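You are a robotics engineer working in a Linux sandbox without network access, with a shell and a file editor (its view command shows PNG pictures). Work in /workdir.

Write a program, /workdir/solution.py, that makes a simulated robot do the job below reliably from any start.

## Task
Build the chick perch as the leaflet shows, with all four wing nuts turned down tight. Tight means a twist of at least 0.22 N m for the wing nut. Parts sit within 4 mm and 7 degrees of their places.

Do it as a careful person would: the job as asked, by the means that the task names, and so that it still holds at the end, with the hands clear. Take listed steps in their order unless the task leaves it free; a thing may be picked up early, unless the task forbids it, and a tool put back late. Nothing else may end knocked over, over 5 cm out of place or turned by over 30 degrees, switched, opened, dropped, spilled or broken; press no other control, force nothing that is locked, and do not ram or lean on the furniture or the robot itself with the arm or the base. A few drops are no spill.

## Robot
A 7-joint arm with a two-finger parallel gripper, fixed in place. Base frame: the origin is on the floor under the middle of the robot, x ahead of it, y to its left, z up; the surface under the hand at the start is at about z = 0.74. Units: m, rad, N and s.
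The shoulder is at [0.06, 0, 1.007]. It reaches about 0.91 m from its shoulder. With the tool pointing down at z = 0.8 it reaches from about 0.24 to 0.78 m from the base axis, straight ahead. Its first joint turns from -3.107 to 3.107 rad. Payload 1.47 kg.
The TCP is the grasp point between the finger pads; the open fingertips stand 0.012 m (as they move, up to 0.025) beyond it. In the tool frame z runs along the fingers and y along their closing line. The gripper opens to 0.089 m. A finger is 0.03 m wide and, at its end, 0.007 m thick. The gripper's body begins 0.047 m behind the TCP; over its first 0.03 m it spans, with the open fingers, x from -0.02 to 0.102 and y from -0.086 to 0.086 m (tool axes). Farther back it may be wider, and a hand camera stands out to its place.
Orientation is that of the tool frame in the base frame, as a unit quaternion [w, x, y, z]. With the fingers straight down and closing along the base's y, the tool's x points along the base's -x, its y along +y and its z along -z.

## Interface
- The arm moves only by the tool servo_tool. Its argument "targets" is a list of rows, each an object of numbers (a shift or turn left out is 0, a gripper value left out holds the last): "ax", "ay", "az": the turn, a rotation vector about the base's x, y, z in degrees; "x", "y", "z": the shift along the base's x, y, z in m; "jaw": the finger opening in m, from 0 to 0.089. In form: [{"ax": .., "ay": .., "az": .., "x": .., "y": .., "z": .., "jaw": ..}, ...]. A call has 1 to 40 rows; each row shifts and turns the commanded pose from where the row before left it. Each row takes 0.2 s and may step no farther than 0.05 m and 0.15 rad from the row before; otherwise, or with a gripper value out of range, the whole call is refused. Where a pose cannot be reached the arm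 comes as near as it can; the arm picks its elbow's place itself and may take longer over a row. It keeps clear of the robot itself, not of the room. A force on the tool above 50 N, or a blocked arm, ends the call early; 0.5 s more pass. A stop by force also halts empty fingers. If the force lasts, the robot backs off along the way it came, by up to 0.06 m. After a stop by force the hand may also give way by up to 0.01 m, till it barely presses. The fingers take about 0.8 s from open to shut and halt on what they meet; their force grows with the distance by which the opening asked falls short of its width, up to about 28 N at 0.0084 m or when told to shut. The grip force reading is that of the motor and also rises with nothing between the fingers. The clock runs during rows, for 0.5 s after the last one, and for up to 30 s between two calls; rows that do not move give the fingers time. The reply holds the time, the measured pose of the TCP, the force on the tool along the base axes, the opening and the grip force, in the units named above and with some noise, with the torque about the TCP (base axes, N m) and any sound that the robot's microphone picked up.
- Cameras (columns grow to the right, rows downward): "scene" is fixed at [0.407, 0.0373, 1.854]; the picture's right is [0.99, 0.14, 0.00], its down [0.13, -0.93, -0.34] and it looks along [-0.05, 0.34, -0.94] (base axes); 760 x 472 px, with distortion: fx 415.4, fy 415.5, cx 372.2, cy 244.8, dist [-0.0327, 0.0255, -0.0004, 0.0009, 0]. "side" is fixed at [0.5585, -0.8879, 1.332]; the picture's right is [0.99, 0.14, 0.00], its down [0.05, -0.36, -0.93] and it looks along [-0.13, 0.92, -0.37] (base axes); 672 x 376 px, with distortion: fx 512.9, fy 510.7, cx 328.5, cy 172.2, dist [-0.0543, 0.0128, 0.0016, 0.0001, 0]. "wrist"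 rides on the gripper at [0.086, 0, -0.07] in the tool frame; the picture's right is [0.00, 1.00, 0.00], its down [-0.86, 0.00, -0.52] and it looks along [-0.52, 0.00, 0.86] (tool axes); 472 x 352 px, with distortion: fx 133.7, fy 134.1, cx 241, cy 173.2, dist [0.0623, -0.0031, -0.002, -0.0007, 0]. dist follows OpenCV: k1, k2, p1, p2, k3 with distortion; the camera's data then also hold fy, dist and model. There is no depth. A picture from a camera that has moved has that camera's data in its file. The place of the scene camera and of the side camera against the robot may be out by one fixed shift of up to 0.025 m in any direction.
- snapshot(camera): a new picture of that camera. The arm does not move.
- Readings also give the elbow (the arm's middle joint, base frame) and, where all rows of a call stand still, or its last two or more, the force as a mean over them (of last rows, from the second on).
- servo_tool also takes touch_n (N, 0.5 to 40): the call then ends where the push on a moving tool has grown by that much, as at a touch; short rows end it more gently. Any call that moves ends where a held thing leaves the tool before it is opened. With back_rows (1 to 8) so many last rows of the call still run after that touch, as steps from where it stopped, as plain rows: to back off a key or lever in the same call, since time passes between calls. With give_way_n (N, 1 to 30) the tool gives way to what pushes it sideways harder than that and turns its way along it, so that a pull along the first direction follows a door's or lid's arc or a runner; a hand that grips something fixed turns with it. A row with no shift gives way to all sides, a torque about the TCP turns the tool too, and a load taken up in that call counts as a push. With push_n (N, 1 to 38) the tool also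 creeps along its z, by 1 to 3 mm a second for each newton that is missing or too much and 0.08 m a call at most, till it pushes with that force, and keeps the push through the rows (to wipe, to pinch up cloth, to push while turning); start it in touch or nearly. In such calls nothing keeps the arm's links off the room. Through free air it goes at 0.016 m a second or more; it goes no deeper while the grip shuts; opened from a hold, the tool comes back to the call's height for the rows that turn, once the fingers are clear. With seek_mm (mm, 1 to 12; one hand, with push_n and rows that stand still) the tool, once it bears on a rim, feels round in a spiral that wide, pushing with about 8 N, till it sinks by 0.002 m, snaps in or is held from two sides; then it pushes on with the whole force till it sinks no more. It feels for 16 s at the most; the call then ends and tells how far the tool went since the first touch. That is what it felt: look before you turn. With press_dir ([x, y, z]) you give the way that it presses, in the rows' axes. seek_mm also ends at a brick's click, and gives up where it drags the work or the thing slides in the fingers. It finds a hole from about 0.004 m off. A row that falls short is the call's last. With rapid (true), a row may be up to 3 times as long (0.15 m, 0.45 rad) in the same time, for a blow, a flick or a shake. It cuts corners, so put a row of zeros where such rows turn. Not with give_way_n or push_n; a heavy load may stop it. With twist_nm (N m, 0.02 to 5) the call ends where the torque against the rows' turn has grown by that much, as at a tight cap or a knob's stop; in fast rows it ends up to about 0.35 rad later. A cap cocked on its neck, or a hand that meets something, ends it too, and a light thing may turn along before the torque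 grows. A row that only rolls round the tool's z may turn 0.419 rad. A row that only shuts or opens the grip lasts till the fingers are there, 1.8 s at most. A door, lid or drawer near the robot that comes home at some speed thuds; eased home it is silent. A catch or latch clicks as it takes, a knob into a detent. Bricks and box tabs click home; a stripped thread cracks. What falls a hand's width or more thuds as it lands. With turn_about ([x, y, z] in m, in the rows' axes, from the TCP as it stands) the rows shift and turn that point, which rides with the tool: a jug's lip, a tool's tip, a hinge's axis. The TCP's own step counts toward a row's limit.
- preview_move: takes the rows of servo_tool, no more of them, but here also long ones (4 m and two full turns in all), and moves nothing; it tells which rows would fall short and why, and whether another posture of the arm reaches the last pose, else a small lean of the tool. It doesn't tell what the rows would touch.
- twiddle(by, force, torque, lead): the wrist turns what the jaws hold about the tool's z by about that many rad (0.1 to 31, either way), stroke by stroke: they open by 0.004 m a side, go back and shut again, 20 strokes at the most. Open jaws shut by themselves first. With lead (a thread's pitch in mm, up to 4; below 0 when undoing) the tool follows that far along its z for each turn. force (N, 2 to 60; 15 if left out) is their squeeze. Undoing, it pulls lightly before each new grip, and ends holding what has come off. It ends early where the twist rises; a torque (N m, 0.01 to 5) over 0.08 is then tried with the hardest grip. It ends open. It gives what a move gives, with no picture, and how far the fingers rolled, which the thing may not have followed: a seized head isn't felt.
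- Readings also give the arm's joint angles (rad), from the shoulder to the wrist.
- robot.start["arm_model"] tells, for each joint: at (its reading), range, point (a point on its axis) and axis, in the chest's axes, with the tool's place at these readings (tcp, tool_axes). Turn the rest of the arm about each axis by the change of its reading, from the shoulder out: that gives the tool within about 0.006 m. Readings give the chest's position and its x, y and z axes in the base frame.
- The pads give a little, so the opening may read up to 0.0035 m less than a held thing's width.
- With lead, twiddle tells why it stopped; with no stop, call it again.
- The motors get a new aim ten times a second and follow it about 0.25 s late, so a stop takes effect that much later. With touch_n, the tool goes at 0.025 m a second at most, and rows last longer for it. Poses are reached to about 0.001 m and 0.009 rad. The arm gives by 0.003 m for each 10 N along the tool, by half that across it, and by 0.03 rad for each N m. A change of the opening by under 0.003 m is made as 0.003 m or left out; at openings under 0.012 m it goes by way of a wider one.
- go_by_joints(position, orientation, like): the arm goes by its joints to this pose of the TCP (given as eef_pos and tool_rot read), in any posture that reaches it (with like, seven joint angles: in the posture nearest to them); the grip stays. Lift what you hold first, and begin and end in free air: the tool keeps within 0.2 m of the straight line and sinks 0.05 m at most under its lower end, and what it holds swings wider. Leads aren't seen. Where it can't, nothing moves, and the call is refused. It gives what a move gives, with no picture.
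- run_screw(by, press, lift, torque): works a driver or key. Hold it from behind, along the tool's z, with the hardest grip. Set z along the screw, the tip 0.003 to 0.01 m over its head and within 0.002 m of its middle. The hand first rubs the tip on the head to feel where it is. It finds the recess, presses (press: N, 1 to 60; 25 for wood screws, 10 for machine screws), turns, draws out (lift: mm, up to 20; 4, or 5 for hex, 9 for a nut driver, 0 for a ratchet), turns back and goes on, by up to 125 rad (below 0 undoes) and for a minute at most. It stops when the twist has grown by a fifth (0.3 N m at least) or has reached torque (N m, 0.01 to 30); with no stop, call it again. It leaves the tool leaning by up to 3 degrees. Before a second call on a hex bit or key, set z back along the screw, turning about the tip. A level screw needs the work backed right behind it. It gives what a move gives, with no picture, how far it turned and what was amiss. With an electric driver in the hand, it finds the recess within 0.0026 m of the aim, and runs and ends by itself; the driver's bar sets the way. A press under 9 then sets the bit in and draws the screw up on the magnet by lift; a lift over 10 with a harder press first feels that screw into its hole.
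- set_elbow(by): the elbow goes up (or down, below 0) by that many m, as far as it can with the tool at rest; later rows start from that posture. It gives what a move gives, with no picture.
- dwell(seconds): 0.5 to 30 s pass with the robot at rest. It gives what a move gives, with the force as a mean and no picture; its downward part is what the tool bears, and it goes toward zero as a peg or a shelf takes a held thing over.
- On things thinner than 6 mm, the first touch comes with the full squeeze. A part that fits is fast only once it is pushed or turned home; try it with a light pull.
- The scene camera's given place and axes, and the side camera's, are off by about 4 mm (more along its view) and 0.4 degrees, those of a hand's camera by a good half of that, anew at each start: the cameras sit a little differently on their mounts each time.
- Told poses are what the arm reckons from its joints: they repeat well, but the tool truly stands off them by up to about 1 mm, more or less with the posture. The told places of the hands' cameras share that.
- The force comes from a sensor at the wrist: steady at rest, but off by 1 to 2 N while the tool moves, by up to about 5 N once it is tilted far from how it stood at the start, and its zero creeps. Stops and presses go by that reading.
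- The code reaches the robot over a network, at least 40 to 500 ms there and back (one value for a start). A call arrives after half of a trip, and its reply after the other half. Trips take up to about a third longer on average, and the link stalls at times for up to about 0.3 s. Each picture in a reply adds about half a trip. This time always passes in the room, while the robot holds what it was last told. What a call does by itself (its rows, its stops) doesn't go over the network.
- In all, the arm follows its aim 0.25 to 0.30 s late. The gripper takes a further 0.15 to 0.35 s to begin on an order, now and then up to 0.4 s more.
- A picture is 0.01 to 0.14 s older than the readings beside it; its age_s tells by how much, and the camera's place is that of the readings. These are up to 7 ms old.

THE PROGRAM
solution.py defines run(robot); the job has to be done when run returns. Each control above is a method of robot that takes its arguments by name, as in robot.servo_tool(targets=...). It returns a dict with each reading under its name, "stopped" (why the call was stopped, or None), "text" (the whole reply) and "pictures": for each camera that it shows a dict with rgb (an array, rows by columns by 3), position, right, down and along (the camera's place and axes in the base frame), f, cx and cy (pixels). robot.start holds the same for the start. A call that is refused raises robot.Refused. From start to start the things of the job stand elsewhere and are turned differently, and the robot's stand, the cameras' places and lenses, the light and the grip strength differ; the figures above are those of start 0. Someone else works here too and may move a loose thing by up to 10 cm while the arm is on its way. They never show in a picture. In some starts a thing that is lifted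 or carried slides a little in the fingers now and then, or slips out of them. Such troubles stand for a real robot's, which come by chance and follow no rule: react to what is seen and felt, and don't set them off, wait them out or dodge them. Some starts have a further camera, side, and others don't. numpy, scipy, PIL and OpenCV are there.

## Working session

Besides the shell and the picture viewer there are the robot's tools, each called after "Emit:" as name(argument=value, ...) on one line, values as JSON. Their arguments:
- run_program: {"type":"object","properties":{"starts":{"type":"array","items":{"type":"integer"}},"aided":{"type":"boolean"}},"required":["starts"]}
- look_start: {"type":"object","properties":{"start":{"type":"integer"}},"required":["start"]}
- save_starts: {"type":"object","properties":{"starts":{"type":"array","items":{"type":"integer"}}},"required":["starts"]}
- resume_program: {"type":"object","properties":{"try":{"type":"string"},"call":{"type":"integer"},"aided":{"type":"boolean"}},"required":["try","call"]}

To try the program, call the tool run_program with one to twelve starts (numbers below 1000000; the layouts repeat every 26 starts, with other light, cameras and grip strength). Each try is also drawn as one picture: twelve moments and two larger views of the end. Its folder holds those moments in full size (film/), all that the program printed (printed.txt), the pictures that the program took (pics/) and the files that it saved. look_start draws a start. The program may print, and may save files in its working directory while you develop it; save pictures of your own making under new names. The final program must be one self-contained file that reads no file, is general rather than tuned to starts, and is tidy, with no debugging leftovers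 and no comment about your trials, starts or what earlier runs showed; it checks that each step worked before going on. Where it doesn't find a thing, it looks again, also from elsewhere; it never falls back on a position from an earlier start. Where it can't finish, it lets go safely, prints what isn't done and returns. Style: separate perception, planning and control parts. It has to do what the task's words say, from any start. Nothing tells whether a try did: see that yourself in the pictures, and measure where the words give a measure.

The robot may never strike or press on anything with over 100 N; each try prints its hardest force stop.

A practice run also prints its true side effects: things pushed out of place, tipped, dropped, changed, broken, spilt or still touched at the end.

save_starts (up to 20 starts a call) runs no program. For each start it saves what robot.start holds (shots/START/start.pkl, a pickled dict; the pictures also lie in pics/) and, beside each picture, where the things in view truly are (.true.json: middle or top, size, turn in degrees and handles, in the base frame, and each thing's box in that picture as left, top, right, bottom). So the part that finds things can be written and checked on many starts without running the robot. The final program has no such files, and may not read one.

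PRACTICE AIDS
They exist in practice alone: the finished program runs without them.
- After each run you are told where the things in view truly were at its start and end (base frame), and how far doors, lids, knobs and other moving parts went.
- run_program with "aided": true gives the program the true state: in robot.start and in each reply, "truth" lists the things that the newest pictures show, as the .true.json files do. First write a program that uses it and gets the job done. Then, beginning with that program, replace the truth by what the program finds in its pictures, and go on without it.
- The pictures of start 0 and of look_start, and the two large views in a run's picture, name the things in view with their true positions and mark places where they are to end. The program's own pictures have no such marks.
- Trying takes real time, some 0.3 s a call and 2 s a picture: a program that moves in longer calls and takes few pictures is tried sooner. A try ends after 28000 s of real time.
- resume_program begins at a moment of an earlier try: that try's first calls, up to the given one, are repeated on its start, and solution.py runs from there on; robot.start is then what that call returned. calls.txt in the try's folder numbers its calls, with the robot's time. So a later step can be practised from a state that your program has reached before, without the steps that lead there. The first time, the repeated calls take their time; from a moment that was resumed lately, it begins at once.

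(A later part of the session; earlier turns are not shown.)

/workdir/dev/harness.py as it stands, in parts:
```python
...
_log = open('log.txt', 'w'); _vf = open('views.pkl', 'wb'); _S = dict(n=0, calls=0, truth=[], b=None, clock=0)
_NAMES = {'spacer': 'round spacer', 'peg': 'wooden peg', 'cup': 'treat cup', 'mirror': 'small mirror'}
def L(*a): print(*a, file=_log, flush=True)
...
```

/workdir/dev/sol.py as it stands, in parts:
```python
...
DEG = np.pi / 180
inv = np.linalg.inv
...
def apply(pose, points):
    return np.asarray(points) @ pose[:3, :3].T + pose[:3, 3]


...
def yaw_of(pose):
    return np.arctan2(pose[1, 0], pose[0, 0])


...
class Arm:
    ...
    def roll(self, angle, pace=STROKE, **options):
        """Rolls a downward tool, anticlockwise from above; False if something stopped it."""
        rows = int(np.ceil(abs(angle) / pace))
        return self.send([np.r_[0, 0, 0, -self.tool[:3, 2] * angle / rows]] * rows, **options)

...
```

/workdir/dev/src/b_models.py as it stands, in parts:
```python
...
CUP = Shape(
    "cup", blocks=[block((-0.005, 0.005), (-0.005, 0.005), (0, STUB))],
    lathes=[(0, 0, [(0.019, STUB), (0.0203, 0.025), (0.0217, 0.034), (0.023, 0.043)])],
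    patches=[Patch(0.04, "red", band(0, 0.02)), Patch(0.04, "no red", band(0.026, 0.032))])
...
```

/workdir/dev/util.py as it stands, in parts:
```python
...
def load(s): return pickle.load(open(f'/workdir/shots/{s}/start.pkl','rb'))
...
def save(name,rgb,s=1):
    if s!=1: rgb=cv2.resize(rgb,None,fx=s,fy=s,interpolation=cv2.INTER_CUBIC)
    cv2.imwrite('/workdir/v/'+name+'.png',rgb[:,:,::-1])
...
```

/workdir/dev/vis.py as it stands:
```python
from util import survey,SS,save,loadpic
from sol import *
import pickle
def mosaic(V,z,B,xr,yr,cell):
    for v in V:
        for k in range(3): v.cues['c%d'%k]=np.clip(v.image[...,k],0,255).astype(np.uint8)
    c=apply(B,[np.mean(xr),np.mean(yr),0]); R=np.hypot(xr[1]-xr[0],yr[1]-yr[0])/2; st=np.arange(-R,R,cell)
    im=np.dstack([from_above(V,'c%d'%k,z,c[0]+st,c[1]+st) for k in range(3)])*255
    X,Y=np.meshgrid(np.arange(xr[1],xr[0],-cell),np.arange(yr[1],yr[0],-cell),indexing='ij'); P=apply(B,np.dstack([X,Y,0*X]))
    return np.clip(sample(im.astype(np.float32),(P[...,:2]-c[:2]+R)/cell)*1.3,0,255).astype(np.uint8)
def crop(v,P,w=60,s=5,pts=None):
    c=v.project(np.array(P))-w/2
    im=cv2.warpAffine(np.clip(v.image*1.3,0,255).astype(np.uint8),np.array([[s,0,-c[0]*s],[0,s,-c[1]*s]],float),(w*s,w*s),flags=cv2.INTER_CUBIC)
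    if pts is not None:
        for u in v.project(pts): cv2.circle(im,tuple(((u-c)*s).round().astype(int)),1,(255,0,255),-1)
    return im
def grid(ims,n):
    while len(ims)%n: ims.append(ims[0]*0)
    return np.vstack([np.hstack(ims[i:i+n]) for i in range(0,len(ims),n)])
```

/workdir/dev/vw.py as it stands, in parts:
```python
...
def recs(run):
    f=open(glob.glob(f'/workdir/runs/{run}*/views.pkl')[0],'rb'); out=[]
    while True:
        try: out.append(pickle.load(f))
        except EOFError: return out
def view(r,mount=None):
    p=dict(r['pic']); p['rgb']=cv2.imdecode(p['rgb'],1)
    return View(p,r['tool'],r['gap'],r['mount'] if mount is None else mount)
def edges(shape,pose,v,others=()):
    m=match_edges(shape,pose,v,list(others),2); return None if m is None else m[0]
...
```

```bash
cd /workdir/runs/021_start6; grep -B1 "set_e" log.txt | cut -c7-150 | head -14; grep -c set_e log.txt
```

```text
#15 servo 14 [-124.9  178.8    0.    29.8]   -> [ 329.9  321.8 1090.2] F [-0.1, 0.6, -0.3] T [-0.05, -0.03, -0.03] g 0.0887 q [ 31 -35  15  14 -
#16 set_e 0 [0. 0. 0. 0.]  {'by': 0.1} -> [ 330.   321.5 1090.1] F [0.2, 0.4, -0.2] T [-0.04, 0.0, 0.0] g 0.0887 q [ 31 -35  15  15 -11]  
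#17 servo 1 [-0.   0.2 -0.1  0.2]   -> [ 329.9  321.4 1090. ] F [-0.4, 0.3, -0.1] T [-0.03, -0.07, -0.03] g 0.0887 q [ 31 -36  15  15 -11]  
#18 set_e 0 [0. 0. 0. 0.]  {'by': 0.1} -> [ 329.9  321.4 1090. ] F [-0.1, 0.4, -0.1] T [-0.04, -0.03, -0.01] g 0.0887 q [ 31 -36  15  15 -11]  

#21 servo 14 [-197.    92.2    0.    30.2]   -> [ 133.4  414.4 1090.1] F [0.0, 0.2, -0.2] T [0.01, -0.02, 0.0] g 0.0887 q [ 50 -37  24  23 -18] 
#22 set_e 0 [0. 0. 0. 0.]  {'by': 0.1} -> [ 133.4  414.5 1089.9] F [-0.2, 0.6, -0.3] T [-0.04, -0.03, -0.02] g 0.0887 q [ 59 -35  17  16 -12]  
#23 servo 1 [-0.5 -0.9  0.1  0. ]   -> [ 132.4  413.4 1090.1] F [0.0, 0.5, -0.4] T [-0.03, -0.02, -0.01] g 0.0887 q [ 59 -36  17  16 -12]  
#24 set_e 0 [0. 0. 0. 0.]  {'by': 0.1} -> [ 132.5  413.4 1090.1] F [0.0, 0.3, -0.2] T [-0.02, -0.01, -0.01] g 0.0887 q [ 59 -36  17  16 -12]  

#33 servo 7 [  -0.1    0.1 -149.5   -0.1]   -> [465.9 100.3 939.8] F [-0.3, -0.3, 0.2] T [0.05, -0.07, 0.0] g 0.0887 q [ 29  -8 -15  -3 142]  
#34 set_e 0 [0. 0. 0. 0.]  {'by': 0.1} -> [465.8 100.3 940.1] F [-0.2, -0.3, 0.0] T [0.06, -0.04, 0.01] g 0.0887 q [ 29  -8 -15  -3 142]  

#37 servo 13 [-0.2  0.5  0.  69.8]   -> [465.9 100.4 940. ] F [-0.3, -0.3, 0.0] T [0.06, -0.05, 0.0] g 0.0887 q [ 32  -8 -18  -3  72]  
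121
```

View /workdir/runs/021_start6/film.png

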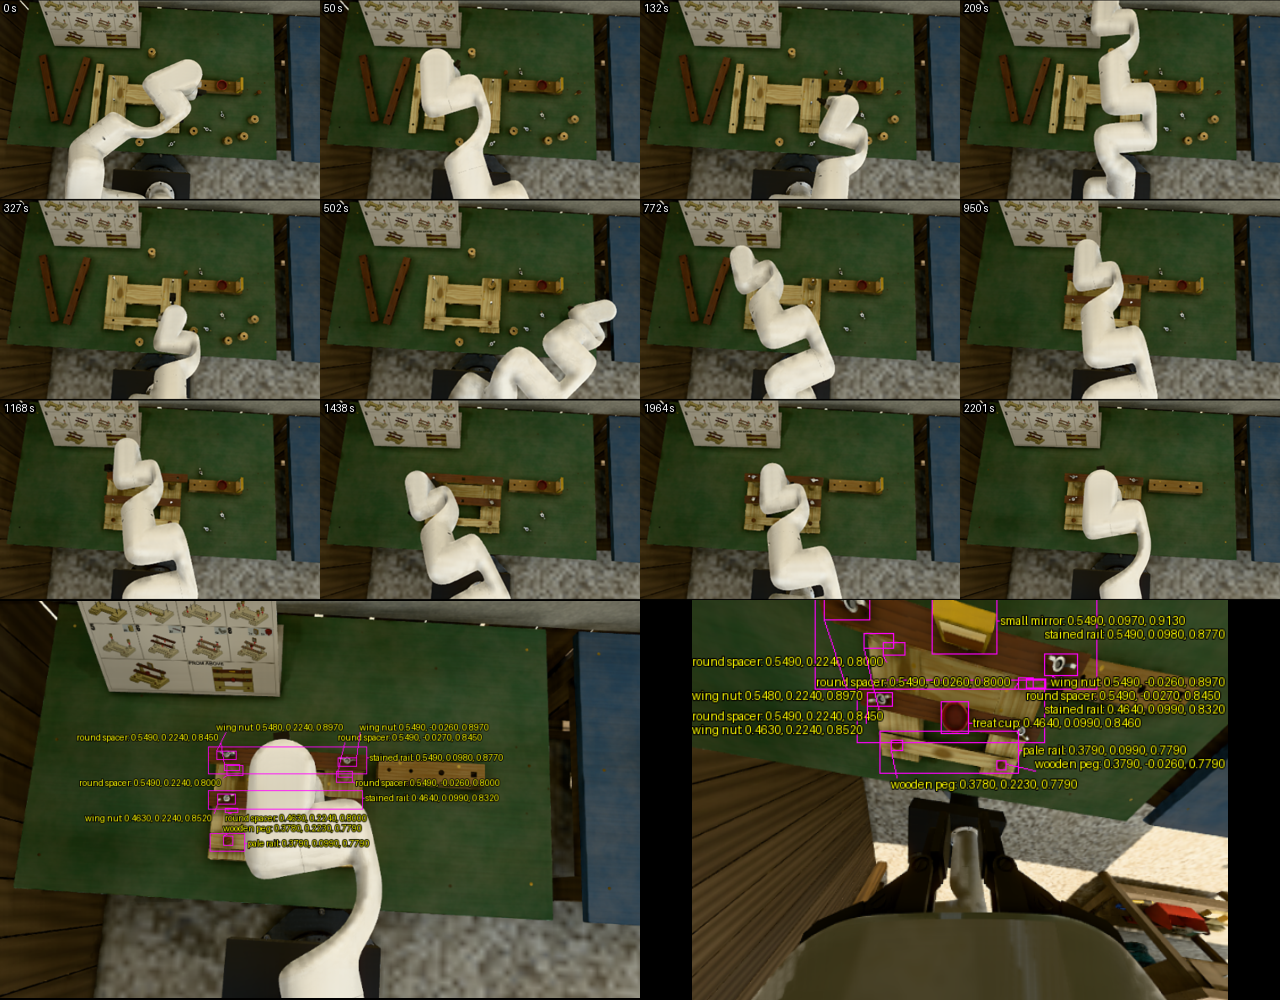

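```bash
cd /workdir/dev; cat > sm.py <<'E'
import sys,re,glob
# per-step calls and probes
for d in sorted(glob.glob(f'/workdir/runs/{sys.argv[1]}*')):
    L=open(d+'/log.txt').read().split('\n'); out=[]; cur=None; n=0
    for l in L:
        m=re.match(r'  > (survey|lay_pale_rail|set_peg|set_spacer|hang_rail|screw_nut|plug)',l)
        if m: cur=[{'survey':'S','lay_pale_rail':'pale','set_peg':'peg','set_spacer':'sp','hang_rail':'rail','screw_nut':'nut','plug':'plug'}[m.group(1)],0,0,'']; out.append(cur)
        if l.startswith('      #') and cur:
            cur[1]+=1
            if 'touch_n' in l and 'stopped in' in l: cur[2]+=1
        if l.startswith('!!') and cur: cur[3]='!'
    print(d.split('/')[-1],' '.join(f"{a}{c}/{t}{e}" for a,c,t,e in out))
E
python3 sm.py 021; cd ../runs/021_start6; awk '/> hang_rail/{f++} f==1' log.txt | cut -c3-165 | sed 's/servo //; s/stopped in.*/STOP/; s/q \[.*\]//' | sed -n 28,75p
```

```text
021_start6 S157/0 pale34/1 peg50/3 peg41/1 sp38/1 sp37/1 sp26/1 sp42/3 sp34/3 sp38/3 rail33/1 rail349/57! rail36/0 nut84/1 nut87/4 nut87/1 nut77/1 plug214/75! plug100/35 plug31/0
    #597 7 [  0.    0.  160.1  -0. ]   -> [542.8 409.1 952.1] F [0.7, -0.8, -1.3] T [0.1, 0.08, 0.01] g 0.0341   
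    #598 23 [ -77.9 -330.5   -0.1  100.9]   -> [466.   78.3 952.2] F [0.7, -1.1, -1.2] T [0.17, 0.1, -0.01] g 0.0341   
    #599 2 [ -1.1   0.3 -40.2  -0.1]   -> [464.3  79.  911.9] F [0.7, -0.8, -0.9] T [0.13, 0.1, 0.01] g 0.0341   
    #600 1 [0. 0. 0. 0.]   -> [464.5  79.  912.1] F [0.66, -0.8, -0.79] T [0.13, 0.11, 0.0] g 0.0341   
  view 85 #601
  fit stained rail 1 score 0.68 moved [ 0.   0.4 -0.1] [-0.1  0.3  0.3] err[-0.1  0.4 -1. ] yaw-0.1 tilt0
  fit base 1 score 0.91 moved [-0.1  0.3  0.1] [-0.   0.  -0.1] 
    #602 3 [-0.  49.9  0.   0.1]   -> [464.4 129.1 912.6] F [0.8, -0.9, -1.0] T [0.16, 0.12, -0.01] g 0.0341   
    #603 2 [  0.1  -0.2 -28.7   0.1]   -> [464.7 129.1 882.8] F [1.0, -1.0, -0.9] T [0.16, 0.18, -0.01] g 0.0341   
    #604 set_e 0 [0. 0. 0. 0.]  {'by': 0.1} -> [464.9 129.  883.1] F [0.9, -0.9, -1.3] T [0.15, 0.13, 0.0] g 0.0341   
    #605 1 [0. 0. 1. 0.]   -> [464.8 129.2 884.1] F [0.8, -0.6, -0.9] T [0.11, 0.12, -0.01] g 0.0341   
    #606 1 [0. 0. 0. 0.]   -> [464.8 129.2 884. ] F [0.75, -0.83, -0.89] T [0.15, 0.11, -0.01] g 0.0341   
  view 86 #607
  fit stained rail 1 score 0.76 moved [-0.8  0.1 -0.1] [-0.  -0.1 -0.1] err[ 0.3 -0.2 -1. ] yaw-0.0 tilt0
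  fit base 2 score 0.89 moved [ 0.1 -0.2  0. ] [-0. -0. -0.] 
    #608 3 [0. 0. 0. 0.]   -> [464.8 129.2 884. ] F [0.71, -0.82, -0.92] T [0.13, 0.14, -0.01] g 0.0341   
    #609 1 [0. 1. 0. 0.]   -> [464.5 129.6 883.7] F [0.8, -0.9, -0.9] T [0.16, 0.14, 0.0] g 0.0341   
    #610 1 [0. 1. 0. 0.]   -> [464.6 131.  883.9] F [0.6, -1.0, -1.0] T [0.17, 0.11, 0.0] g 0.0341   
    #611 1 [ 0. -1.  0.  0.]   -> [464.7 129.6 883.8] F [0.6, -0.8, -1.0] T [0.14, 0.11, 0.0] g 0.0341   
    #612 12 [  0.    0.  -23.7   0. ]  {'touch_n': 3} -> [464.8 129.9 860.6] F [0.9, -0.9, -0.8] T [0.16, 0.12, -0.01] g 0.0341   
> work_in   t=819
    #613 1 [0. 0. 0. 0.]   -> [464.7 129.8 860.6] F [0.6, -0.6, -1.2] T [0.11, 0.08, -0.01] g 0.0341   
    #614 7 [  0.    0.  -13.5   0. ]  {'touch_n': 5} -> [465.1 130.3 850. ] F [0.5, -1.0, 0.1] T [0.24, 0.03, -0.01] g 0.0341  stopped
> let_go t=822
    #615 1 [0. 0. 0. 0.] 0.0451  -> [465.1 130.3 850. ] F [0.63, -0.71, 0.25] T [0.13, 0.1, 0.0] g 0.0453   
    #616 7 [ 0.   0.  27.1  0. ]  {'touch_n': 5} -> [464.6 129.9 876.9] F [0.5, -0.6, -0.1] T [0.07, 0.07, -0.01] g 0.0453   
> confirm stained rail  t=825
    #617 1 [0. 0. 0. 0.]   -> [464.5 129.9 876.7] F [0.64, -0.74, 0.06] T [0.05, 0.14, -0.01] g 0.0453   
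  view 87 #618
  fit stained rail 1 score 0.85 moved [ 0.2  0.5 -0. ] [-0.  -0.   0.1] err[ 0.4 -1.1  0.1] yaw0.1 tilt0
```

```bash
cd /workdir/dev; cat > lg.sh <<'E'
#!/bin/bash
# lg.sh run step n from to
awk "/> $2/{f++} f==$3" /workdir/runs/$1*/log.txt | sed -E 's/^ +//; s/servo //; s/stopped in.*/STOP/; s/ q \[.*\]//; s/ +/ /g; s/\[ /[/g; s/\{|\}|'"'"'//g; s/touch_n: /t/; s/, / /g; s/-?0\. /0 /g; s/-?0\.\]/0]/g' | sed -n "$4,$5p" | cut -c1-150
E
chmod +x lg.sh; ./lg.sh 021 hang_rail 2 28 66; echo ...; ./lg.sh 021 plug 1 24 60
```

```text
#636 7 [0 0 25. 0] t8 -> [474.6 537.5 792.7] F [0.5 -0.7 -0.9] T [0.07 0.12 -0.01] g 0.0341 
#637 7 [-1.8 -2.4 164.8 0 ] -> [472.6 535.4 956.7] F [0.6 -0.7 -1.1] T [0.07 0.12 -0.01] g 0.0341 
#638 19 [77.2 -456.7 0.8 -108.1] -> [549.4 78.1 957.4] F [0.4 -1.0 -1.0] T [0.17 0.06 0.01] g 0.0341 
#639 set_e 0 [0 0 0 0] by: 0.1 -> [549.7 78.4 957.5] F [0.3 -0.7 -1.2] T [0.13 0.06 -0.01] g 0.0341 
#640 1 [0.1 0.3 0 -0.4] -> [549.9 78.6 957.9] F [0.4 -0.9 -1.0] T [0.18 0.06 0.0] g 0.0341 
#641 set_e 0 [0 0 0 0] by: 0.1 -> [550 78.6 957.7] F [0.5 -1.0 -1.0] T [0.19 0.07 0.0] g 0.0341 
#642 1 [0 0 0 0] -> [550 78.6 957.7] F [0.34 -0.88 -0.97] T [0.17 0.1 -0.01] g 0.0341 
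view 90 #643
fit stained rail 1 score 0.61 moved [0 0.1 -0.3] [0 -0.5 0 ] err[0 17.6 -0.3] yaw-0.2 tilt0
fit base 1 score 0.89 moved [-0.2 0.3 0.3] [0 0 0] 
#644 3 [-0.4 50.4 0 0.1] -> [549.6 129.3 957.8] F [0.5 -0.6 -1.0] T [0.15 0.09 0.0] g 0.0341 
#645 2 [0 -0.3 -28.3 0.1] -> [549.8 129.2 929.7] F [0.6 -0.7 -0.9] T [0.14 0.1 0.0] g 0.0341 
#646 1 [0 0 0 0] -> [549.8 129.2 929.6] F [0.48 -0.77 -0.94] T [0.12 0.09 -0.01] g 0.0341 
view 91 #647
fit stained rail 1 score 0.65 moved [0 0 -0.5] [0 -0.1 0 ] err[-0.2 17.4 0.8] yaw-0.2 tilt0
fit base 2 score 0.73 moved [0 -0.4 0.1] [0 0 0] 
#648 3 [0 0 0 0] -> [549.8 129.2 929.6] F [0.46 -0.77 -0.96] T [0.12 0.11 -0.01] g 0.0341 
#649 1 [0 0 0 0] -> [549.9 129.2 929.3] F [0.3 -0.6 -0.8] T [0.12 0.06 -0.01] g 0.0341 
#650 1 [-1. 0 0 0] -> [548.3 128.8 929.8] F [0.4 -0.7 -1.1] T [0.12 0.07 -0.01] g 0.0341 
#651 1 [1. 1. 0 0] -> [549.7 130.4 929.4] F [0.5 -0.8 -0.8] T [0.15 0.07 0.0] g 0.0341 
#652 13 [0 0 -24.1 0 ] t3 -> [550.1 130.1 921.5] F [0.6 -1.4 -0.1] T [0.25 0.07 -0.01] g 0.0341 STOP
#653 3 [0 0 0 0] -> [550.2 130.2 921.5] F [0.45 -1.21 -0.09] T [0.24 0.09 0.0] g 0.0341 
#654 1 [0 0 3. 0] -> [549.5 130.1 923.8] F [0.4 -0.6 -1.2] T [0.12 0.07 0.0] g 0.0341 
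#655 1 [0 -1. 0 0] -> [549.9 129. 924.9] F [0.8 -0.7 -1.0] T [0.15 0.12 -0.01] g 0.0341 
#656 1 [-1. 0 -1. 0] -> [548.6 129. 923.3] F [0.4 -0.7 -1.0] T [0.14 0.06 -0.01] g 0.0341 
#657 1 [0 0 1. 0] -> [548.8 129.1 924.2] F [0.6 -0.8 -0.8] T [0.14 0.09 -0.01] g 0.0341 
#658 10 [0 0 -18.9 0 ] t3 -> [549.1 129.1 921.1] F [0.6 -0.9 -0.1] T [0.25 0.04 -0.03] g 0.0341 STOP
#659 3 [0 0 0 0] -> [549.1 129.1 921.4] F [0.47 -1.02 0.48] T [0.29 0.07 0.0] g 0.0341 
#660 1 [0 0 3. 0] -> [549.1 129.6 924.2] F [0.8 -0.9 -1.0] T [0.16 0.12 -0.01] g 0.0341 
#661 1 [1. 1. 0 0] -> [549.8 129.5 924. ] F [0.6 -0.7 -1.0] T [0.14 0.08 -0.01] g 0.0341 
#662 1 [0 1. 0 0.5] -> [549.8 130.7 923.5] F [0.4 -0.8 -0.9] T [0.14 0.05 -0.02] g 0.0341 
#663 1 [0 0 1. 0] -> [549.7 130.9 924.8] F [0.5 -0.9 -0.9] T [0.16 0.07 -0.01] g 0.0341 
#664 10 [0 0 -19.5 0 ] t3 -> [550.1 131.1 920.7] F [0.5 -1.1 0.7] T [0.26 0.1 0.01] g 0.0341 STOP
#665 3 [0 0 0 0] -> [550.1 131.1 920.7] F [0.46 -1.17 0.35] T [0.25 0.11 0.0] g 0.0341 
#666 1 [0 0 3. 0] -> [549.5 131.1 923.5] F [0.4 -0.6 -1.1] T [0.12 0.04 -0.02] g 0.0341 
#667 1 [2.1 -2.1 0 -0.5] -> [552.1 128.9 923.6] F [0.3 -0.6 -0.9] T [0.11 0.05 -0.01] g 0.0341 
#668 1 [-1. 0 0 0] -> [550.5 128.9 924. ] F [0.5 -1.0 -0.8] T [0.18 0.07 0.0] g 0.0341 
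#669 1 [0 0 0 0] -> [550.7 128.9 923.8] F [0.6 -0.7 -0.7] T [0.13 0.08 -0.01] g 0.0341 
#670 10 [0 0 -18.5 0 ] t3 -> [551.4 129.3 920.7] F [0.1 -0.8 1.0] T [0.25 0.09 0.03] g 0.0341 STOP
...
fit cup 1 score 0.55 moved [-0.1 0.1 0.2] [0 0 0] err[-0.8 -0.8 0.7] yaw0.0 tilt0
#1378 11 [0 0 -21.7 0 ] t4 -> [565. -251.1 813.1] F [-0.6 -1.1 1.0] T [0.15 -0.07 0.01] g 0.0611 
#1379 1 [-1. 0 0 0] -> [564.1 -251.6 813.2] F [-0.3 -0.9 1.2] T [0.11 -0.02 0.01] g 0.0611 
#1380 1 [0 1. 0 0] -> [564. -250.1 813.3] F [-0.3 -0.8 1.2] T [0.1 -0.03 0.0] g 0.0611 
#1381 1 [0 -1. 0 0] -> [563.9 -251.7 813.2] F [-0.1 -0.8 1.2] T [0.11 0.01 0.0] g 0.0611 
#1382 1 [0 0 0 0] 0.0 -> [564.2 -251.2 813.6] F [0.98 -0.71 2.01] T [0.12 -0.08 0.01] g 0.044 
#1383 7 [0 0 25. 0] t8 -> [563.7 -250.9 838.6] F [-0.4 -0.8 0.6] T [0.1 -0.04 0.0] g 0.044 
#1384 6 [0 0 128.8 0 ] -> [563.4 -251. 967. ] F [-0.3 -0.9 0.8] T [0.12 -0.03 0.01] g 0.044 
#1385 16 [-134.8 313.6 0.4 90 ] -> [428.8 62.7 967.3] F [-0.6 -1.0 0.7] T [0.13 -0.07 0.01] g 0.044 
#1386 2 [-0.2 -0.1 -39.9 0.1] -> [429.1 62.9 927.9] F [-0.7 -1.2 1.3] T [0.17 -0.09 0.0] g 0.044 
#1387 set_e 0 [0 0 0 0] by: 0.1 -> [429. 62.8 928.1] F [-0.5 -0.8 1.2] T [0.1 -0.06 0.0] g 0.044 
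#1388 1 [0 0 0 0] -> [429. 62.8 928. ] F [-0.39 -0.99 1.08] T [0.13 0.01 0.01] g 0.044 
view 115 #1389
fit cup 1 score 0.58 moved [-1.2 0.1 -2.5] [-0.1 3.8 0 ] err[1.6 1.1 2.5] yaw0.0 tilt0
fit base 1 score 0.95 moved [-0.3 -0.7 0 ] [0 0 0] 
fit stained rail 1 score 0.62 moved [-0.3 0.1 -0.1] [0 0 0.1] err[-0.3 -1.5 0.2] yaw0.3 tilt0
#1390 2 [35.4 35.5 0 0.4] -> [464.1 97.9 928. ] F [-0.5 -1.0 1.2] T [0.13 -0.08 0.0] g 0.044 
#1391 set_e 0 [0 0 0 0] by: 0.1 -> [463.8 97.7 928. ] F [-0.5 -1.1 1.0] T [0.15 -0.07 -0.01] g 0.044 
#1392 2 [0.6 0.6 -31.3 -0.3] -> [465.1 98.6 897.1] F [0.0 -0.9 1.0] T [0.12 -0.01 0.0] g 0.044 
#1393 set_e 0 [0 0 0 0] by: 0.1 -> [464.6 98.7 896.2] F [-0.4 -0.9 1.0] T [0.13 -0.05 0.01] g 0.044 
#1394 1 [0 0 0 -0.5] -> [464.7 98.7 896.3] F [-0.4 -0.9 1.0] T [0.12 -0.06 0.0] g 0.044 
#1395 1 [0 0 0 0] -> [464.7 98.7 896.2] F [-0.4 -0.9 1.04] T [0.1 -0.01 0.0] g 0.044 
view 116 #1396
fit cup 1 score 0.64 moved [-0.5 0 1.2] [0 1.1 0 ] err[1. 0.7 1.5] yaw0.0 tilt4
fit base 2 score 0.80 moved [0 -0.1 0 ] [0 0 0] 
fit stained rail 2 score 0.56 moved [0.4 0 -0.1] [0 0 0] err[-0.3 -2. 0.1] yaw0.2 tilt0
> work_in t=1831
#1397 1 [0 0 0 0] -> [464.9 99. 896.2] F [-0.3 -0.9 1.1] T [0.12 -0.05 -0.01] g 0.044 
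#1398 1 [0 -1. 0 0] -> [464.9 97.8 895.9] F [-0.4 -0.8 0.9] T [0.11 -0.04 0.0] g 0.044 
#1399 13 [0 0 -24.6 0 ] t4 -> [465.2 97.9 892.3] F [-0.2 -0.9 1.7] T [0.16 -0.02 0.0] g 0.044 STOP
#1400 22 [0 0 -21. 0] t4 -> [465.3 97.9 892.3] F [-0.1 -0.7 1.6] T [0.11 -0.05 0.0] g 0.044 STOP
#1401 1 [0 0 3. 0] -> [464.9 97.7 895.2] F [-0.4 -0.6 0.8] T [0.07 -0.05 0.0] g 0.044 
#1402 1 [-1. 1. 0 0] -> [463.7 98.9 895.2] F [-0.4 -0.7 0.9] T [0.1 -0.05 0.0] g 0.044 
#1403 1 [0 -1. 0 0] -> [463.7 97.5 895.4] F [-0.4 -0.9 0.8] T [0.13 -0.05 -0.01] g 0.044 
#1404 1 [0 1. 0 0] -> [463.7 98.8 895.3] F [-0.3 -0.9 0.8] T [0.12 -0.05 -0.01] g 0.044 
#1405 13 [0 0 -24. 0] t4 -> [464.2 99. 892.3] F [-0.4 -0.7 1.4] T [0.11 -0.06 -0.01] g 0.044 STOP
#1406 22 [0 0 -21. 0] t4 -> [464.2 99. 892.3] F [-0.2 -0.9 1.6] T [0.14 -0.05 -0.01] g 0.044 STOP
```

```bash
cd /workdir/dev; ./lg.sh 021 screw_nut 1 44 115
```

```text
#1041 1 [0 0 0 0] -> [464.1 -24.9 881.8] F [0.57 -0.89 0.15] T [0.13 0.09 0.0] g 0.0161 
view 100 #1042
fit wing nut 1 score 0.59 moved [0 0.2 0 ] [0 0 0] notruth
fit base 2 score 0.89 moved [0 -0.1 0 ] [0 0 0] 
> start_nut t=1295
#1043 1 [0 -1. 0 0] -> [464.1 -24.9 881.8] F [0.6 -0.7 0.3] T [0.09 0.09 -0.01] g 0.0161 
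#1044 1 [0 -1. 0 0] -> [464.2 -26.9 881.8] F [0.6 -1.2 0.3] T [0.16 0.08 -0.01] g 0.0161 
#1045 1 [0 1. 0 0] -> [464.1 -25.7 881.3] F [0.6 -0.8 0.2] T [0.09 0.09 -0.01] g 0.0161 
#1046 3 [0 0 0 0] -> [464.1 -25.9 881.4] F [0.58 -0.92 0.2] T [0.13 0.1 -0.01] g 0.0161 
#1047 7 [0 0 -12.7 0 ] t3 -> [464.1 -25.9 876.8] F [0.6 -0.8 0.2] T [0.09 0.09 0.0] g 0.0161 STOP
#1048 11 [0 0 0 -230] push_n: 4 -> [464.3 -24.8 874.5] F [2.4 1.7 2.5] T [0.13 0.09 0.03] g 0.0161 
#1049 3 [0 0 3. 0] t6 -> [464.3 -24.9 874.5] F [4.4 1.6 -2.1] T [0.16 0.03 -0.01] g 0.0161 
#1050 3 [0 0 0 0] -> [464.3 -24.9 874.5] F [4.27 1.62 -1.91] T [0.14 0.03 -0.02] g 0.0161 
#1051 1 [0 0 0 0] 0.048 -> [464.3 -24.9 874.5] F [0.67 -0.72 0.47] T [0.09 0.11 -0.01] g 0.0477 
#1052 8 [0 0 0 180] -> [463.5 -25. 875.9] F [0.3 -0.9 0.4] T [0.11 0.04 0.0] g 0.0477 
#1053 1 [1. -1. -6.2 0 ] -> [465.3 -26.4 870 ] F [0.4 -0.9 0.5] T [0.11 0.06 -0.01] g 0.0477 
#1054 1 [0 0 0 0] -> [465.2 -26.5 870.1] F [0.2 -1.0 0.5] T [0.12 0.03 0.0] g 0.0477 
#1055 1 [0 1. 0 0] -> [465. -25.3 870 ] F [0.2 -0.7 0.1] T [0.07 0.04 0.0] g 0.0477 
#1056 1 [0 0 0 0] 0.021 -> [465. -25.3 870.1] F [0.46 -0.82 0.35] T [0.11 0.07 0.0] g 0.0208 
#1057 10 [0 0 0 -213.] twist_nm: 0.15 -> [464.5 -25.5 869.3] F [-1.0 -0.9 0.6] T [0.13 0.13 0.01] g 0.0208 
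#1058 1 [0 0 0 0] 0.048 -> [464.9 -25.6 869.5] F [-0.06 -0.84 0.41] T [0.08 0.05 -0.02] g 0.048 
#1059 10 [0 0 0 213.] -> [464.9 -25.8 870.1] F [0.4 -0.9 0.4] T [0.11 0.06 -0.02] g 0.048 
#1060 1 [0 0 0 0] -> [464.7 -25.7 870 ] F [0.3 -0.7 0.1] T [0.08 0.04 -0.02] g 0.048 
#1061 1 [0 0 0 0.5] -> [464.8 -25.7 870 ] F [0.2 -0.6 0.5] T [0.05 0.03 -0.01] g 0.048 
#1062 1 [0 0 0 -0.5] -> [464.8 -25.8 870 ] F [0.4 -0.8 0.4] T [0.08 0.05 -0.01] g 0.048 
#1063 1 [0 0 0 0] 0.021 -> [464.8 -25.7 870 ] F [0.39 -0.87 0.37] T [0.13 0.03 -0.02] g 0.0208 
#1064 10 [0 0 0 -213.] twist_nm: 0.15 -> [464.5 -25.3 869.5] F [-1.7 -1.0 0.5] T [0.15 0.07 0.02] g 0.0211 
#1065 1 [0 0 0 0] 0.048 -> [464.9 -25.3 869.7] F [-0.16 -0.81 0.42] T [0.12 0.05 -0.01] g 0.048 
#1066 10 [0 0 0 213.] -> [464.8 -25.4 869.4] F [0.3 -0.9 0.6] T [0.11 0.05 -0.01] g 0.048 
#1067 1 [0 -1. 0 0] -> [464.9 -26.1 869.3] F [0.4 -0.8 0.4] T [0.09 0.06 -0.01] g 0.048 
#1068 1 [0 0 0 0] 0.021 -> [464.9 -26.2 869.3] F [0.35 -0.9 0.49] T [0.12 0.04 -0.02] g 0.0211 
#1069 10 [0 0 0 -213.] twist_nm: 0.15 -> [464.5 -26.3 869.5] F [-1.1 -1.0 0.8] T [0.17 0.03 0.01] g 0.0211 
#1070 1 [0 0 0 0] 0.048 -> [464.5 -26.3 869.5] F [0.12 -0.84 0.46] T [0.09 0.01 -0.02] g 0.0484 
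#1071 10 [0 0 0 213.] -> [464.5 -26.2 869.3] F [0.3 -0.8 0.4] T [0.09 0.04 -0.01] g 0.0484 
#1072 1 [0 0 0 0] -> [464.4 -26.5 869.5] F [0.2 -0.9 0.7] T [0.11 0.04 -0.01] g 0.0484 
#1073 1 [0 1. 0 0.5] -> [464.5 -25.4 869.7] F [0.1 -1.2 0.5] T [0.15 0.01 -0.01] g 0.0484 
#1074 1 [0 -1. 0 -0.5] -> [464.6 -26.3 870 ] F [0.4 -1.2 0.6] T [0.15 0.06 -0.01] g 0.0484 
#1075 1 [0 0 0 0] 0.021 -> [464.6 -26.3 870 ] F [0.19 -0.98 0.52] T [0.12 0.06 -0.01] g 0.0211 
#1076 10 [0 0 0 -213.] twist_nm: 0.15 -> [464.3 -26.3 869.1] F [-1.6 -0.8 0.6] T [0.13 0.1 0.04] g 0.0217 
#1077 1 [0 0 0 0] 0.048 -> [464.7 -26.4 869.5] F [-0.23 -0.73 0.38] T [0.07 0.06 -0.02] g 0.0477 
#1078 10 [0 0 0 213.] -> [464.7 -26.4 869.6] F [0.3 -1.0 0.3] T [0.11 0.04 0.0] g 0.0477 
#1079 1 [0 0 0 0] -> [465.1 -26.2 869.5] F [0.4 -1.0 0.5] T [0.12 0.06 0.0] g 0.0477 
#1080 1 [0 0 0 0] -> [465.3 -26.3 869.9] F [0.3 -1.1 0.7] T [0.14 0.05 -0.01] g 0.0477 
#1081 1 [0 0 0 0.5] -> [465.1 -26.2 869.8] F [0.0 -1.0 0.5] T [0.13 0.01 0.0] g 0.0477 
#1082 1 [0 0 0 0] 0.021 -> [465.2 -26.2 869.8] F [0.17 -1.01 0.55] T [0.09 0.03 0.0] g 0.0205 
#1083 10 [0 0 0 -213.] twist_nm: 0.15 -> [464.2 -26.6 869.4] F [-1.7 -0.5 0.4] T [0.08 0.1 0.04] g 0.0208 
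#1084 1 [0 0 0 0] 0.048 -> [464.6 -26.6 869.8] F [-0.48 -0.77 0.53] T [0.12 0.06 -0.01] g 0.0477 
#1085 10 [0 0 0 213.] -> [464.6 -26. 869.7] F [-0.1 -1.0 0.5] T [0.11 0.0 -0.01] g 0.0477 
#1086 1 [0 0 0 0] 0.021 -> [464.6 -26. 869.7] F [0.14 -1.01 0.6] T [0.13 -0.03 -0.01] g 0.0208 
#1087 10 [0 0 0 -213.] twist_nm: 0.15 -> [463.9 -26.2 869.4] F [-1.2 0.7 0.0] T [0.14 0.08 0.02] g 0.0211 
#1088 1 [0 0 0 0] 0.048 -> [465.1 -26.6 869.7] F [-0.38 -0.84 0.57] T [0.11 0.01 0.0] g 0.048 
#1089 10 [0 0 0 213.] -> [464.6 -26.8 869.9] F [0.1 -1.0 0.5] T [0.11 0.02 -0.01] g 0.048 
#1090 1 [0 1. 0 0] -> [464.5 -25.2 869.6] F [-0.1 -1.2 0.7] T [0.15 0.0 0.0] g 0.048 
#1091 1 [0 -1. 0 0.5] -> [464.4 -26.7 869.6] F [0.0 -1.2 0.6] T [0.14 0.02 -0.02] g 0.048 
#1092 1 [0 1. 0 -0.5] -> [464.5 -25.8 869.6] F [-0.2 -1.0 0.5] T [0.13 -0.02 -0.01] g 0.048 
#1093 1 [0 0 0 0] 0.021 -> [464.6 -25.4 869.6] F [0.17 -1.0 0.53] T [0.1 0.0 0.0] g 0.0211 
#1094 10 [0 0 0 -213.] twist_nm: 0.15 -> [464.2 -25.6 869.3] F [-0.2 -0.6 0.5] T [0.11 0.05 0.15] g 0.018 STOP
#1095 3 [0 0 0 0] -> [464.5 -26.1 869.5] F [0.03 -0.85 0.68] T [0.12 0.0 -0.02] g 0.0239 STOP
#1096 3 [0 0 0 -6.] -> [464.1 -25.8 869.3] F [0.0 -1.0 0.6] T [0.09 0.05 0.11] g 0.022 
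#1097 3 [0 0 0 -6.] -> [464.1 -26.3 869.4] F [0.2 -1.1 0.5] T [0.13 0.05 0.0] g 0.0307 
#1098 3 [0 0 0 -6.] -> [463.1 -26.5 869.3] F [-3.3 -2.7 2.3] T [0.05 0.18 0.67] g 0.0208 
#1099 1 [0 0 0 0] 0.05 -> [463.4 -26.6 869.5] F [0.23 -1.08 0.59] T [0.11 0.04 0.0] g 0.0499 
#1100 8 [0 0 30 0] t5 -> [464.2 -25.9 900 ] F [0.0 -1.2 0.8] T [0.14 0.0 -0.01] g 0.0499 
```

```bash
cd /workdir/dev; ./lg.sh 021 hang_rail 2 1 27 | grep -v "^#\|grasp"; cat > t.py <<'E'
from vw import *
R=recs('021')
for i in range(113,len(R)):
    r=R[i]; print(i,r['call'],r['gap'],round(yaw_of(r['tool'])/DEG),[(t['centre'],t['yaw'],t['tilt']) for t in r['truth'] if t['name']=='treat cup'])
ims=[]
for i in (113,114,115,116,117,118,119,120,121):
    r=R[i]; v=view(r); p=[p for n,p,l in r['things'] if n=='cup'][0]
    if r['held']: p=r['tool']@r['held'][1]
    v.image=v.image*1.5
    ims.append(crop(v,apply(p,[0,0,0.03]),110,3,edges(CUP,p,v)))
save('a',grid(ims,5))
E
python3 t.py
cat > ../solution.py <<'E'
import numpy as np,pickle
def run(robot):
    rng=np.random.default_rng(0); out=[]; c=np.zeros(6)
    def mv(rows):
        nonlocal c
        r=robot.servo_tool(targets=[dict(zip(('x','y','z','ax','ay','az'),map(float,d))) for d in rows]); c=c+np.sum(rows,0)
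        out.append((len(rows),c.copy(),r['eef_pos'],r['tool_rot']))
    mv([[0,0,-0.02,0,0,0]]*3)
    for k in range(40): mv([np.r_[rng.uniform(-0.008,0.008,3),0,0,0]])
    for k in range(30): mv([np.r_[0.0003,0,0,0,0,0]])
    for k in range(30): mv([np.r_[rng.uniform(-0.001,0.001,3),0,0,0]])
    for k in range(30): mv([np.r_[0,0,0,rng.uniform(-2,2,3)]])
    pickle.dump(out,open('q.pkl','wb'))
E
```

```text
> hang_rail t=826
> present stained rail base t=826
> take stained rail t=826
> look_again stained rail t=826
view 88 #625
spot stained rail [0.43]
fit stained rail 1 score 0.85 moved [0.3 -2.9 -0.2] [0 0 2.5] err[-16.5 -6.4 0 ] yaw0.0 tilt0
view 89 #632
fit stained rail 2 score 0.77 moved [0.4 0.4 -0.2] [0 0 -0.2] err[-16.2 -5.8 -0.2] yaw-0.1 tilt0
fit stained rail 1 score 0.74 moved [0 0.1 0 ] [0 0 0] err[-16.2 -5.7 -0.2] yaw-0.1 tilt0
113 1370 0.0505 -26 [([0.565, -0.25, 0.784], -90.0, 0)]
114 1377 0.0611 -45 [([0.565, -0.25, 0.784], -90.0, 0)]
115 1389 0.044 45 [([0.428, 0.062, 0.899], 0.0, 0)]
116 1396 0.044 45 [([0.463, 0.097, 0.867], 0.0, 4)]
117 1586 0.0549 -85 [([0.654, 0.048, 0.761], -42.0, 0)]
118 1591 0.0608 3 [([0.654, 0.048, 0.761], -42.0, 0)]
119 1599 0.044 45 [([0.429, 0.062, 0.899], 0.0, 1)]
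120 1605 0.044 45 [([0.463, 0.098, 0.869], 0.0, 3)]
121 1686 0.0549 45 [([0.464, 0.099, 0.846], 1.0, 0)]
122 1691 0.0549 -33 [([0.464, 0.099, 0.846], 1.0, 0)]
123 1696 0.0279 1 [([0.464, 0.099, 0.846], 1.0, 0)]
124 1706 0.0121 -90 [([0.464, 0.099, 0.846], 1.0, 0)]
125 1713 0.0121 -90 [([0.464, 0.099, 0.846], 1.0, 0)]
126 1719 0.0229 -90 [([0.464, 0.099, 0.846], 1.0, 0)]
```

Emit:
run_program(starts=[6], aided=true)

```text
start 6: the program ran to its end; ended at 107 s after 131 calls; force stops 0; side effects: none; picture: runs/022_start6/film.png
truly, at the start (base frame, m): pale rail middle [0.483, 0.321, 0.749], turned -1.0 degrees; stained rail middle [0.514, 0.416, 0.749], turned -11.0 degrees; stained rail middle [0.519, 0.553, 0.749], turned -162.0 degrees; round spacer middle [0.422, -0.404, 0.762], turned 169.0 degrees; round spacer middle [0.291, 0.105, 0.762], turned 85.0 degrees; round spacer middle [0.32, -0.287, 0.762], turned 117.0 degrees; round spacer middle [0.343, -0.356, 0.762], turned 168.0 degrees; round spacer middle [0.714, 0.077, 0.762], turned -170.0 degrees; round spacer middle [0.353, -0.133, 0.762], turned -33.0 degrees; wooden peg middle [0.62, -0.086, 0.767], turned -138.0 degrees; wooden peg middle [0.546, -0.423, 0.767], turned -111.0 degrees; treat cup middle [0.565, -0.25, 0.784], turned -90.0 degrees; small mirror middle [0.565, -0.325, 0.806], turned 0.0 degrees; wing nut middle [0.367, -0.198, 0.75], turned -112.0 degrees; wing nut middle [0.436, -0.267, 0.75], turned 25.0 degrees; wing nut middle [0.291, -0.039, 0.75], turned 131.0 degrees
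truly, at the end (base frame, m): pale rail middle [0.483, 0.321, 0.749], turned -1.0 degrees; stained rail middle [0.514, 0.416, 0.749], turned -11.0 degrees; stained rail middle [0.519, 0.553, 0.749], turned -162.0 degrees; round spacer middle [0.422, -0.404, 0.762], turned 169.0 degrees; round spacer middle [0.291, 0.105, 0.762], turned 85.0 degrees; round spacer middle [0.32, -0.287, 0.762], turned 117.0 degrees; round spacer middle [0.343, -0.356, 0.762], turned 168.0 degrees; round spacer middle [0.714, 0.077, 0.762], turned -170.0 degrees; round spacer middle [0.353, -0.133, 0.762], turned -33.0 degrees; wooden peg middle [0.62, -0.086, 0.767], turned -138.0 degrees; wooden peg middle [0.546, -0.423, 0.767], turned -111.0 degrees; treat cup middle [0.565, -0.25, 0.784], turned -90.0 degrees; small mirror middle [0.565, -0.325, 0.806], turned 0.0 degrees; wing nut middle [0.367, -0.198, 0.75], turned -112.0 degrees; wing nut middle [0.436, -0.267, 0.75], turned 25.0 degrees; wing nut middle [0.291, -0.039, 0.75], turned 131.0 degrees
```

View /workdir/v/a.png

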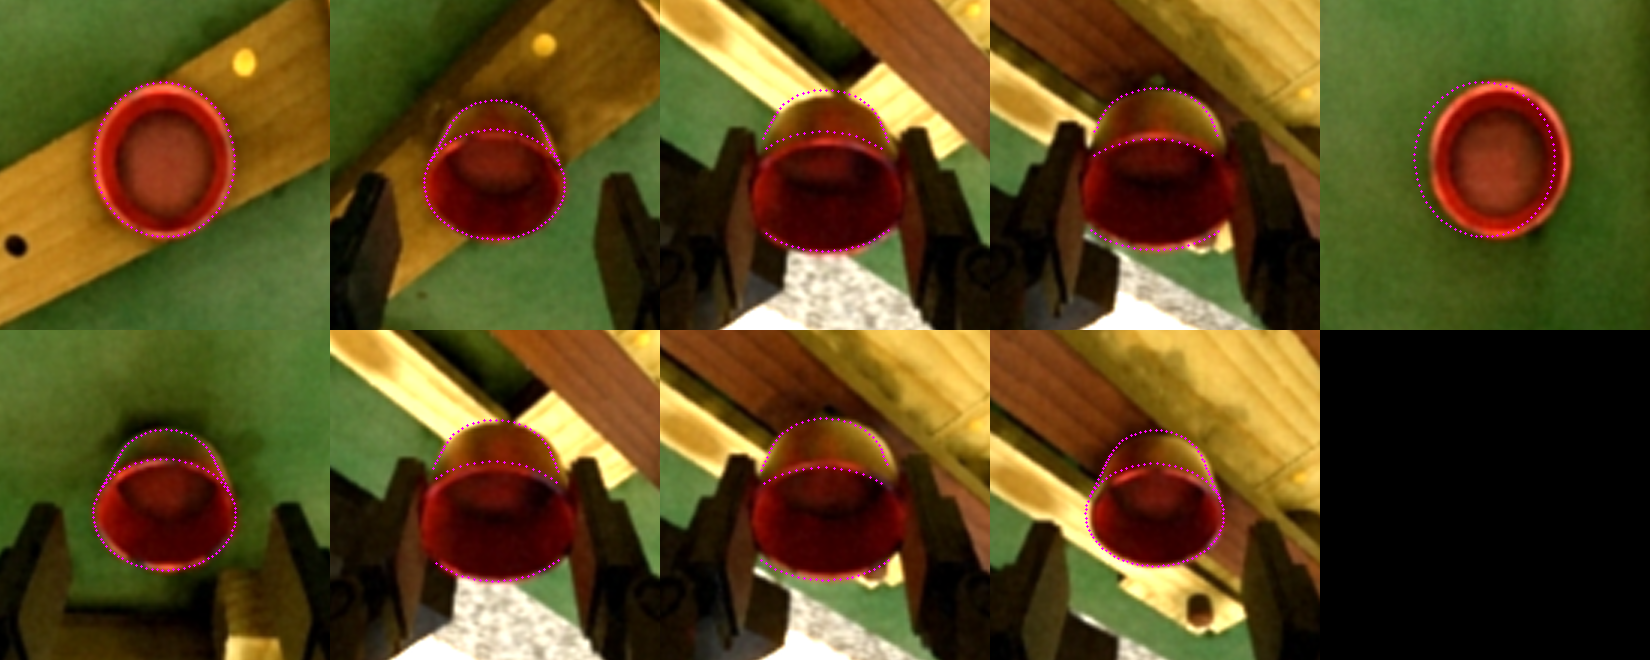

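```bash
cd /workdir/dev; cat > t.py <<'E'
import pickle,numpy as np
from scipy.spatial.transform import Rotation as R
np.set_printoptions(precision=1,suppress=True,linewidth=220)
o=pickle.load(open('../runs/022_start6/q.pkl','rb'))
C=np.array([x[1] for x in o]); P=np.array([x[2] for x in o])*1e3
E=P-C[:,:3]*1e3; E-=E[:41].mean(0)
print('big',E[1:41].std(0)); print(E[1:41].T)
for k in range(3):
    gs=np.arange(0.6,2,0.002); v=[abs(np.exp(2j*np.pi*P[1:101,k]/g).mean()) for g in gs]; print(k,gs[np.argmax(v)],max(v))
print(P[41:71,0]-P[41,0]); print(E[71:101].T)
Q=R.from_quat([np.roll(x[3],-1) for x in o]); A=(Q*Q[100].inv()).as_rotvec(degrees=True)[101:]
np.set_printoptions(precision=2); print((A-C[101:,3:]).T); print(A.T[2]); print((P[101:]-P[100]).std(0))
E
python3 t.py
```

```text
big [0.3 0.3 0.2]
[[ 0.1  0.3  0.6  0.2  0.3  0.   0.3  0.4  0.4  0.  -0.  -0.2 -0.  -0.1 -0.2 -0.1 -0.1 -0.3  0.4  0.1 -0.4 -0.2 -0.1 -0.6  0.2 -0.4  0.2 -0.1  0.2  0.  -0.  -0.4  0.2 -0.6  0.2  0.2 -0.1 -0.4 -0.3  0.2]
 [ 0.3  0.4 -0.2  0.4  0.   0.6 -0.1  0.   0.3  0.1 -0.5 -0.2 -0.2 -0.1 -0.1  0.1  0.5 -0.6  0.3  0.5 -0.3  0.4 -0.8 -0.1 -0.5  0.1 -0.1  0.2 -0.2 -0.5 -0.4  0.5  0.4 -0.4  0.1  0.1  0.   0.  -0.1 -0.2]
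 [-0.4 -0.1  0.  -0.1  0.   0.1  0.3  0.  -0.1 -0.1  0.  -0.2 -0.1  0.2 -0.4  0.1  0.   0.4  0.1  0.5  0.3 -0.4  0.3 -0.   0.1 -0.   0.  -0.  -0.1  0.3 -0.2  0.3 -0.2 -0.2  0.2 -0.6  0.1  0.1 -0.2  0.2]]
0 1.0420000000000003 0.4964330665175536
1 0.7680000000000001 0.2922016724221964
2 0.9540000000000003 0.3830783058270492
[0.  0.  1.2 1.2 1.2 2.4 2.3 2.4 2.4 3.1 3.  3.  4.3 4.2 4.2 5.4 5.3 5.3 5.3 6.3 6.2 6.2 7.4 7.3 7.3 8.3 8.2 8.2 8.2 9.3]
[[ 0.3  0.5 -0.4  0.  -0.4 -0.5 -0.  -0.2  0.1  0.3  0.5 -0.1  0.1  0.2  0.   0.4 -0.4 -0.4 -0.   0.1  0.2 -0.   0.  -0.2 -0.  -0.2 -0.  -0.6  0.6  0.2]
 [-0.   0.7  0.1  0.  -0.2  0.3  0.5 -0.2  0.1  0.4  0.6 -0.1 -0.5 -0.1  0.   0.5  0.5 -0.2  0.3  0.6 -0.  -0.3 -0.2  0.3 -0.1 -0.1  0.1  0.8  0.2  0. ]
 [ 0.3 -0.1  0.8  0.7 -0.2 -0.4 -0.2  0.6  0.3 -0.4  0.7  0.2  0.3  0.6  0.3  0.5  0.7  0.4 -0.1  0.5  0.3  1.  -0.6  0.7  0.8  0.4  0.4  0.   0.1 -0.4]]
[[ 0.14 -0.07 -0.08 -0.11  0.22  0.14  0.14  0.3   0.21  0.23  0.13  0.2   0.16  0.19  0.16  0.47 -0.02  0.    0.1   0.27  0.32  0.43  0.09  0.14 -0.13 -0.25 -0.18 -0.09 -0.13 -0.25]
 [-0.13  0.03  0.26 -0.14 -0.03  0.1   0.03  0.11  0.14  0.19 -0.06 -0.17  0.12  0.02 -0.07 -0.09 -0.1  -0.26  0.08 -0.24 -0.16 -0.17  0.25  0.23 -0.01  0.35  0.37  0.35 -0.12  0.07]
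 [ 0.15  0.11 -0.05  0.17 -0.38  0.05 -0.34 -0.24 -0.06 -0.18 -0.12 -0.08 -0.17 -0.05  0.01  0.17 -0.12 -0.39 -0.1  -0.28  0.02 -0.42 -0.16 -0.15  0.    0.31  0.4   0.58  0.48  0.33]]
[-1.6  -2.06 -0.57 -1.83 -0.91 -1.83 -1.37 -0.11 -1.14  0.69  1.95  2.41  0.57 -0.   -0.01 -1.5  -0.58 -1.96 -1.5  -3.68 -4.83 -3.34 -1.16 -0.13  1.48  2.85  2.51  2.4   0.79  1.94]
[0.23 0.28 0.22]
```

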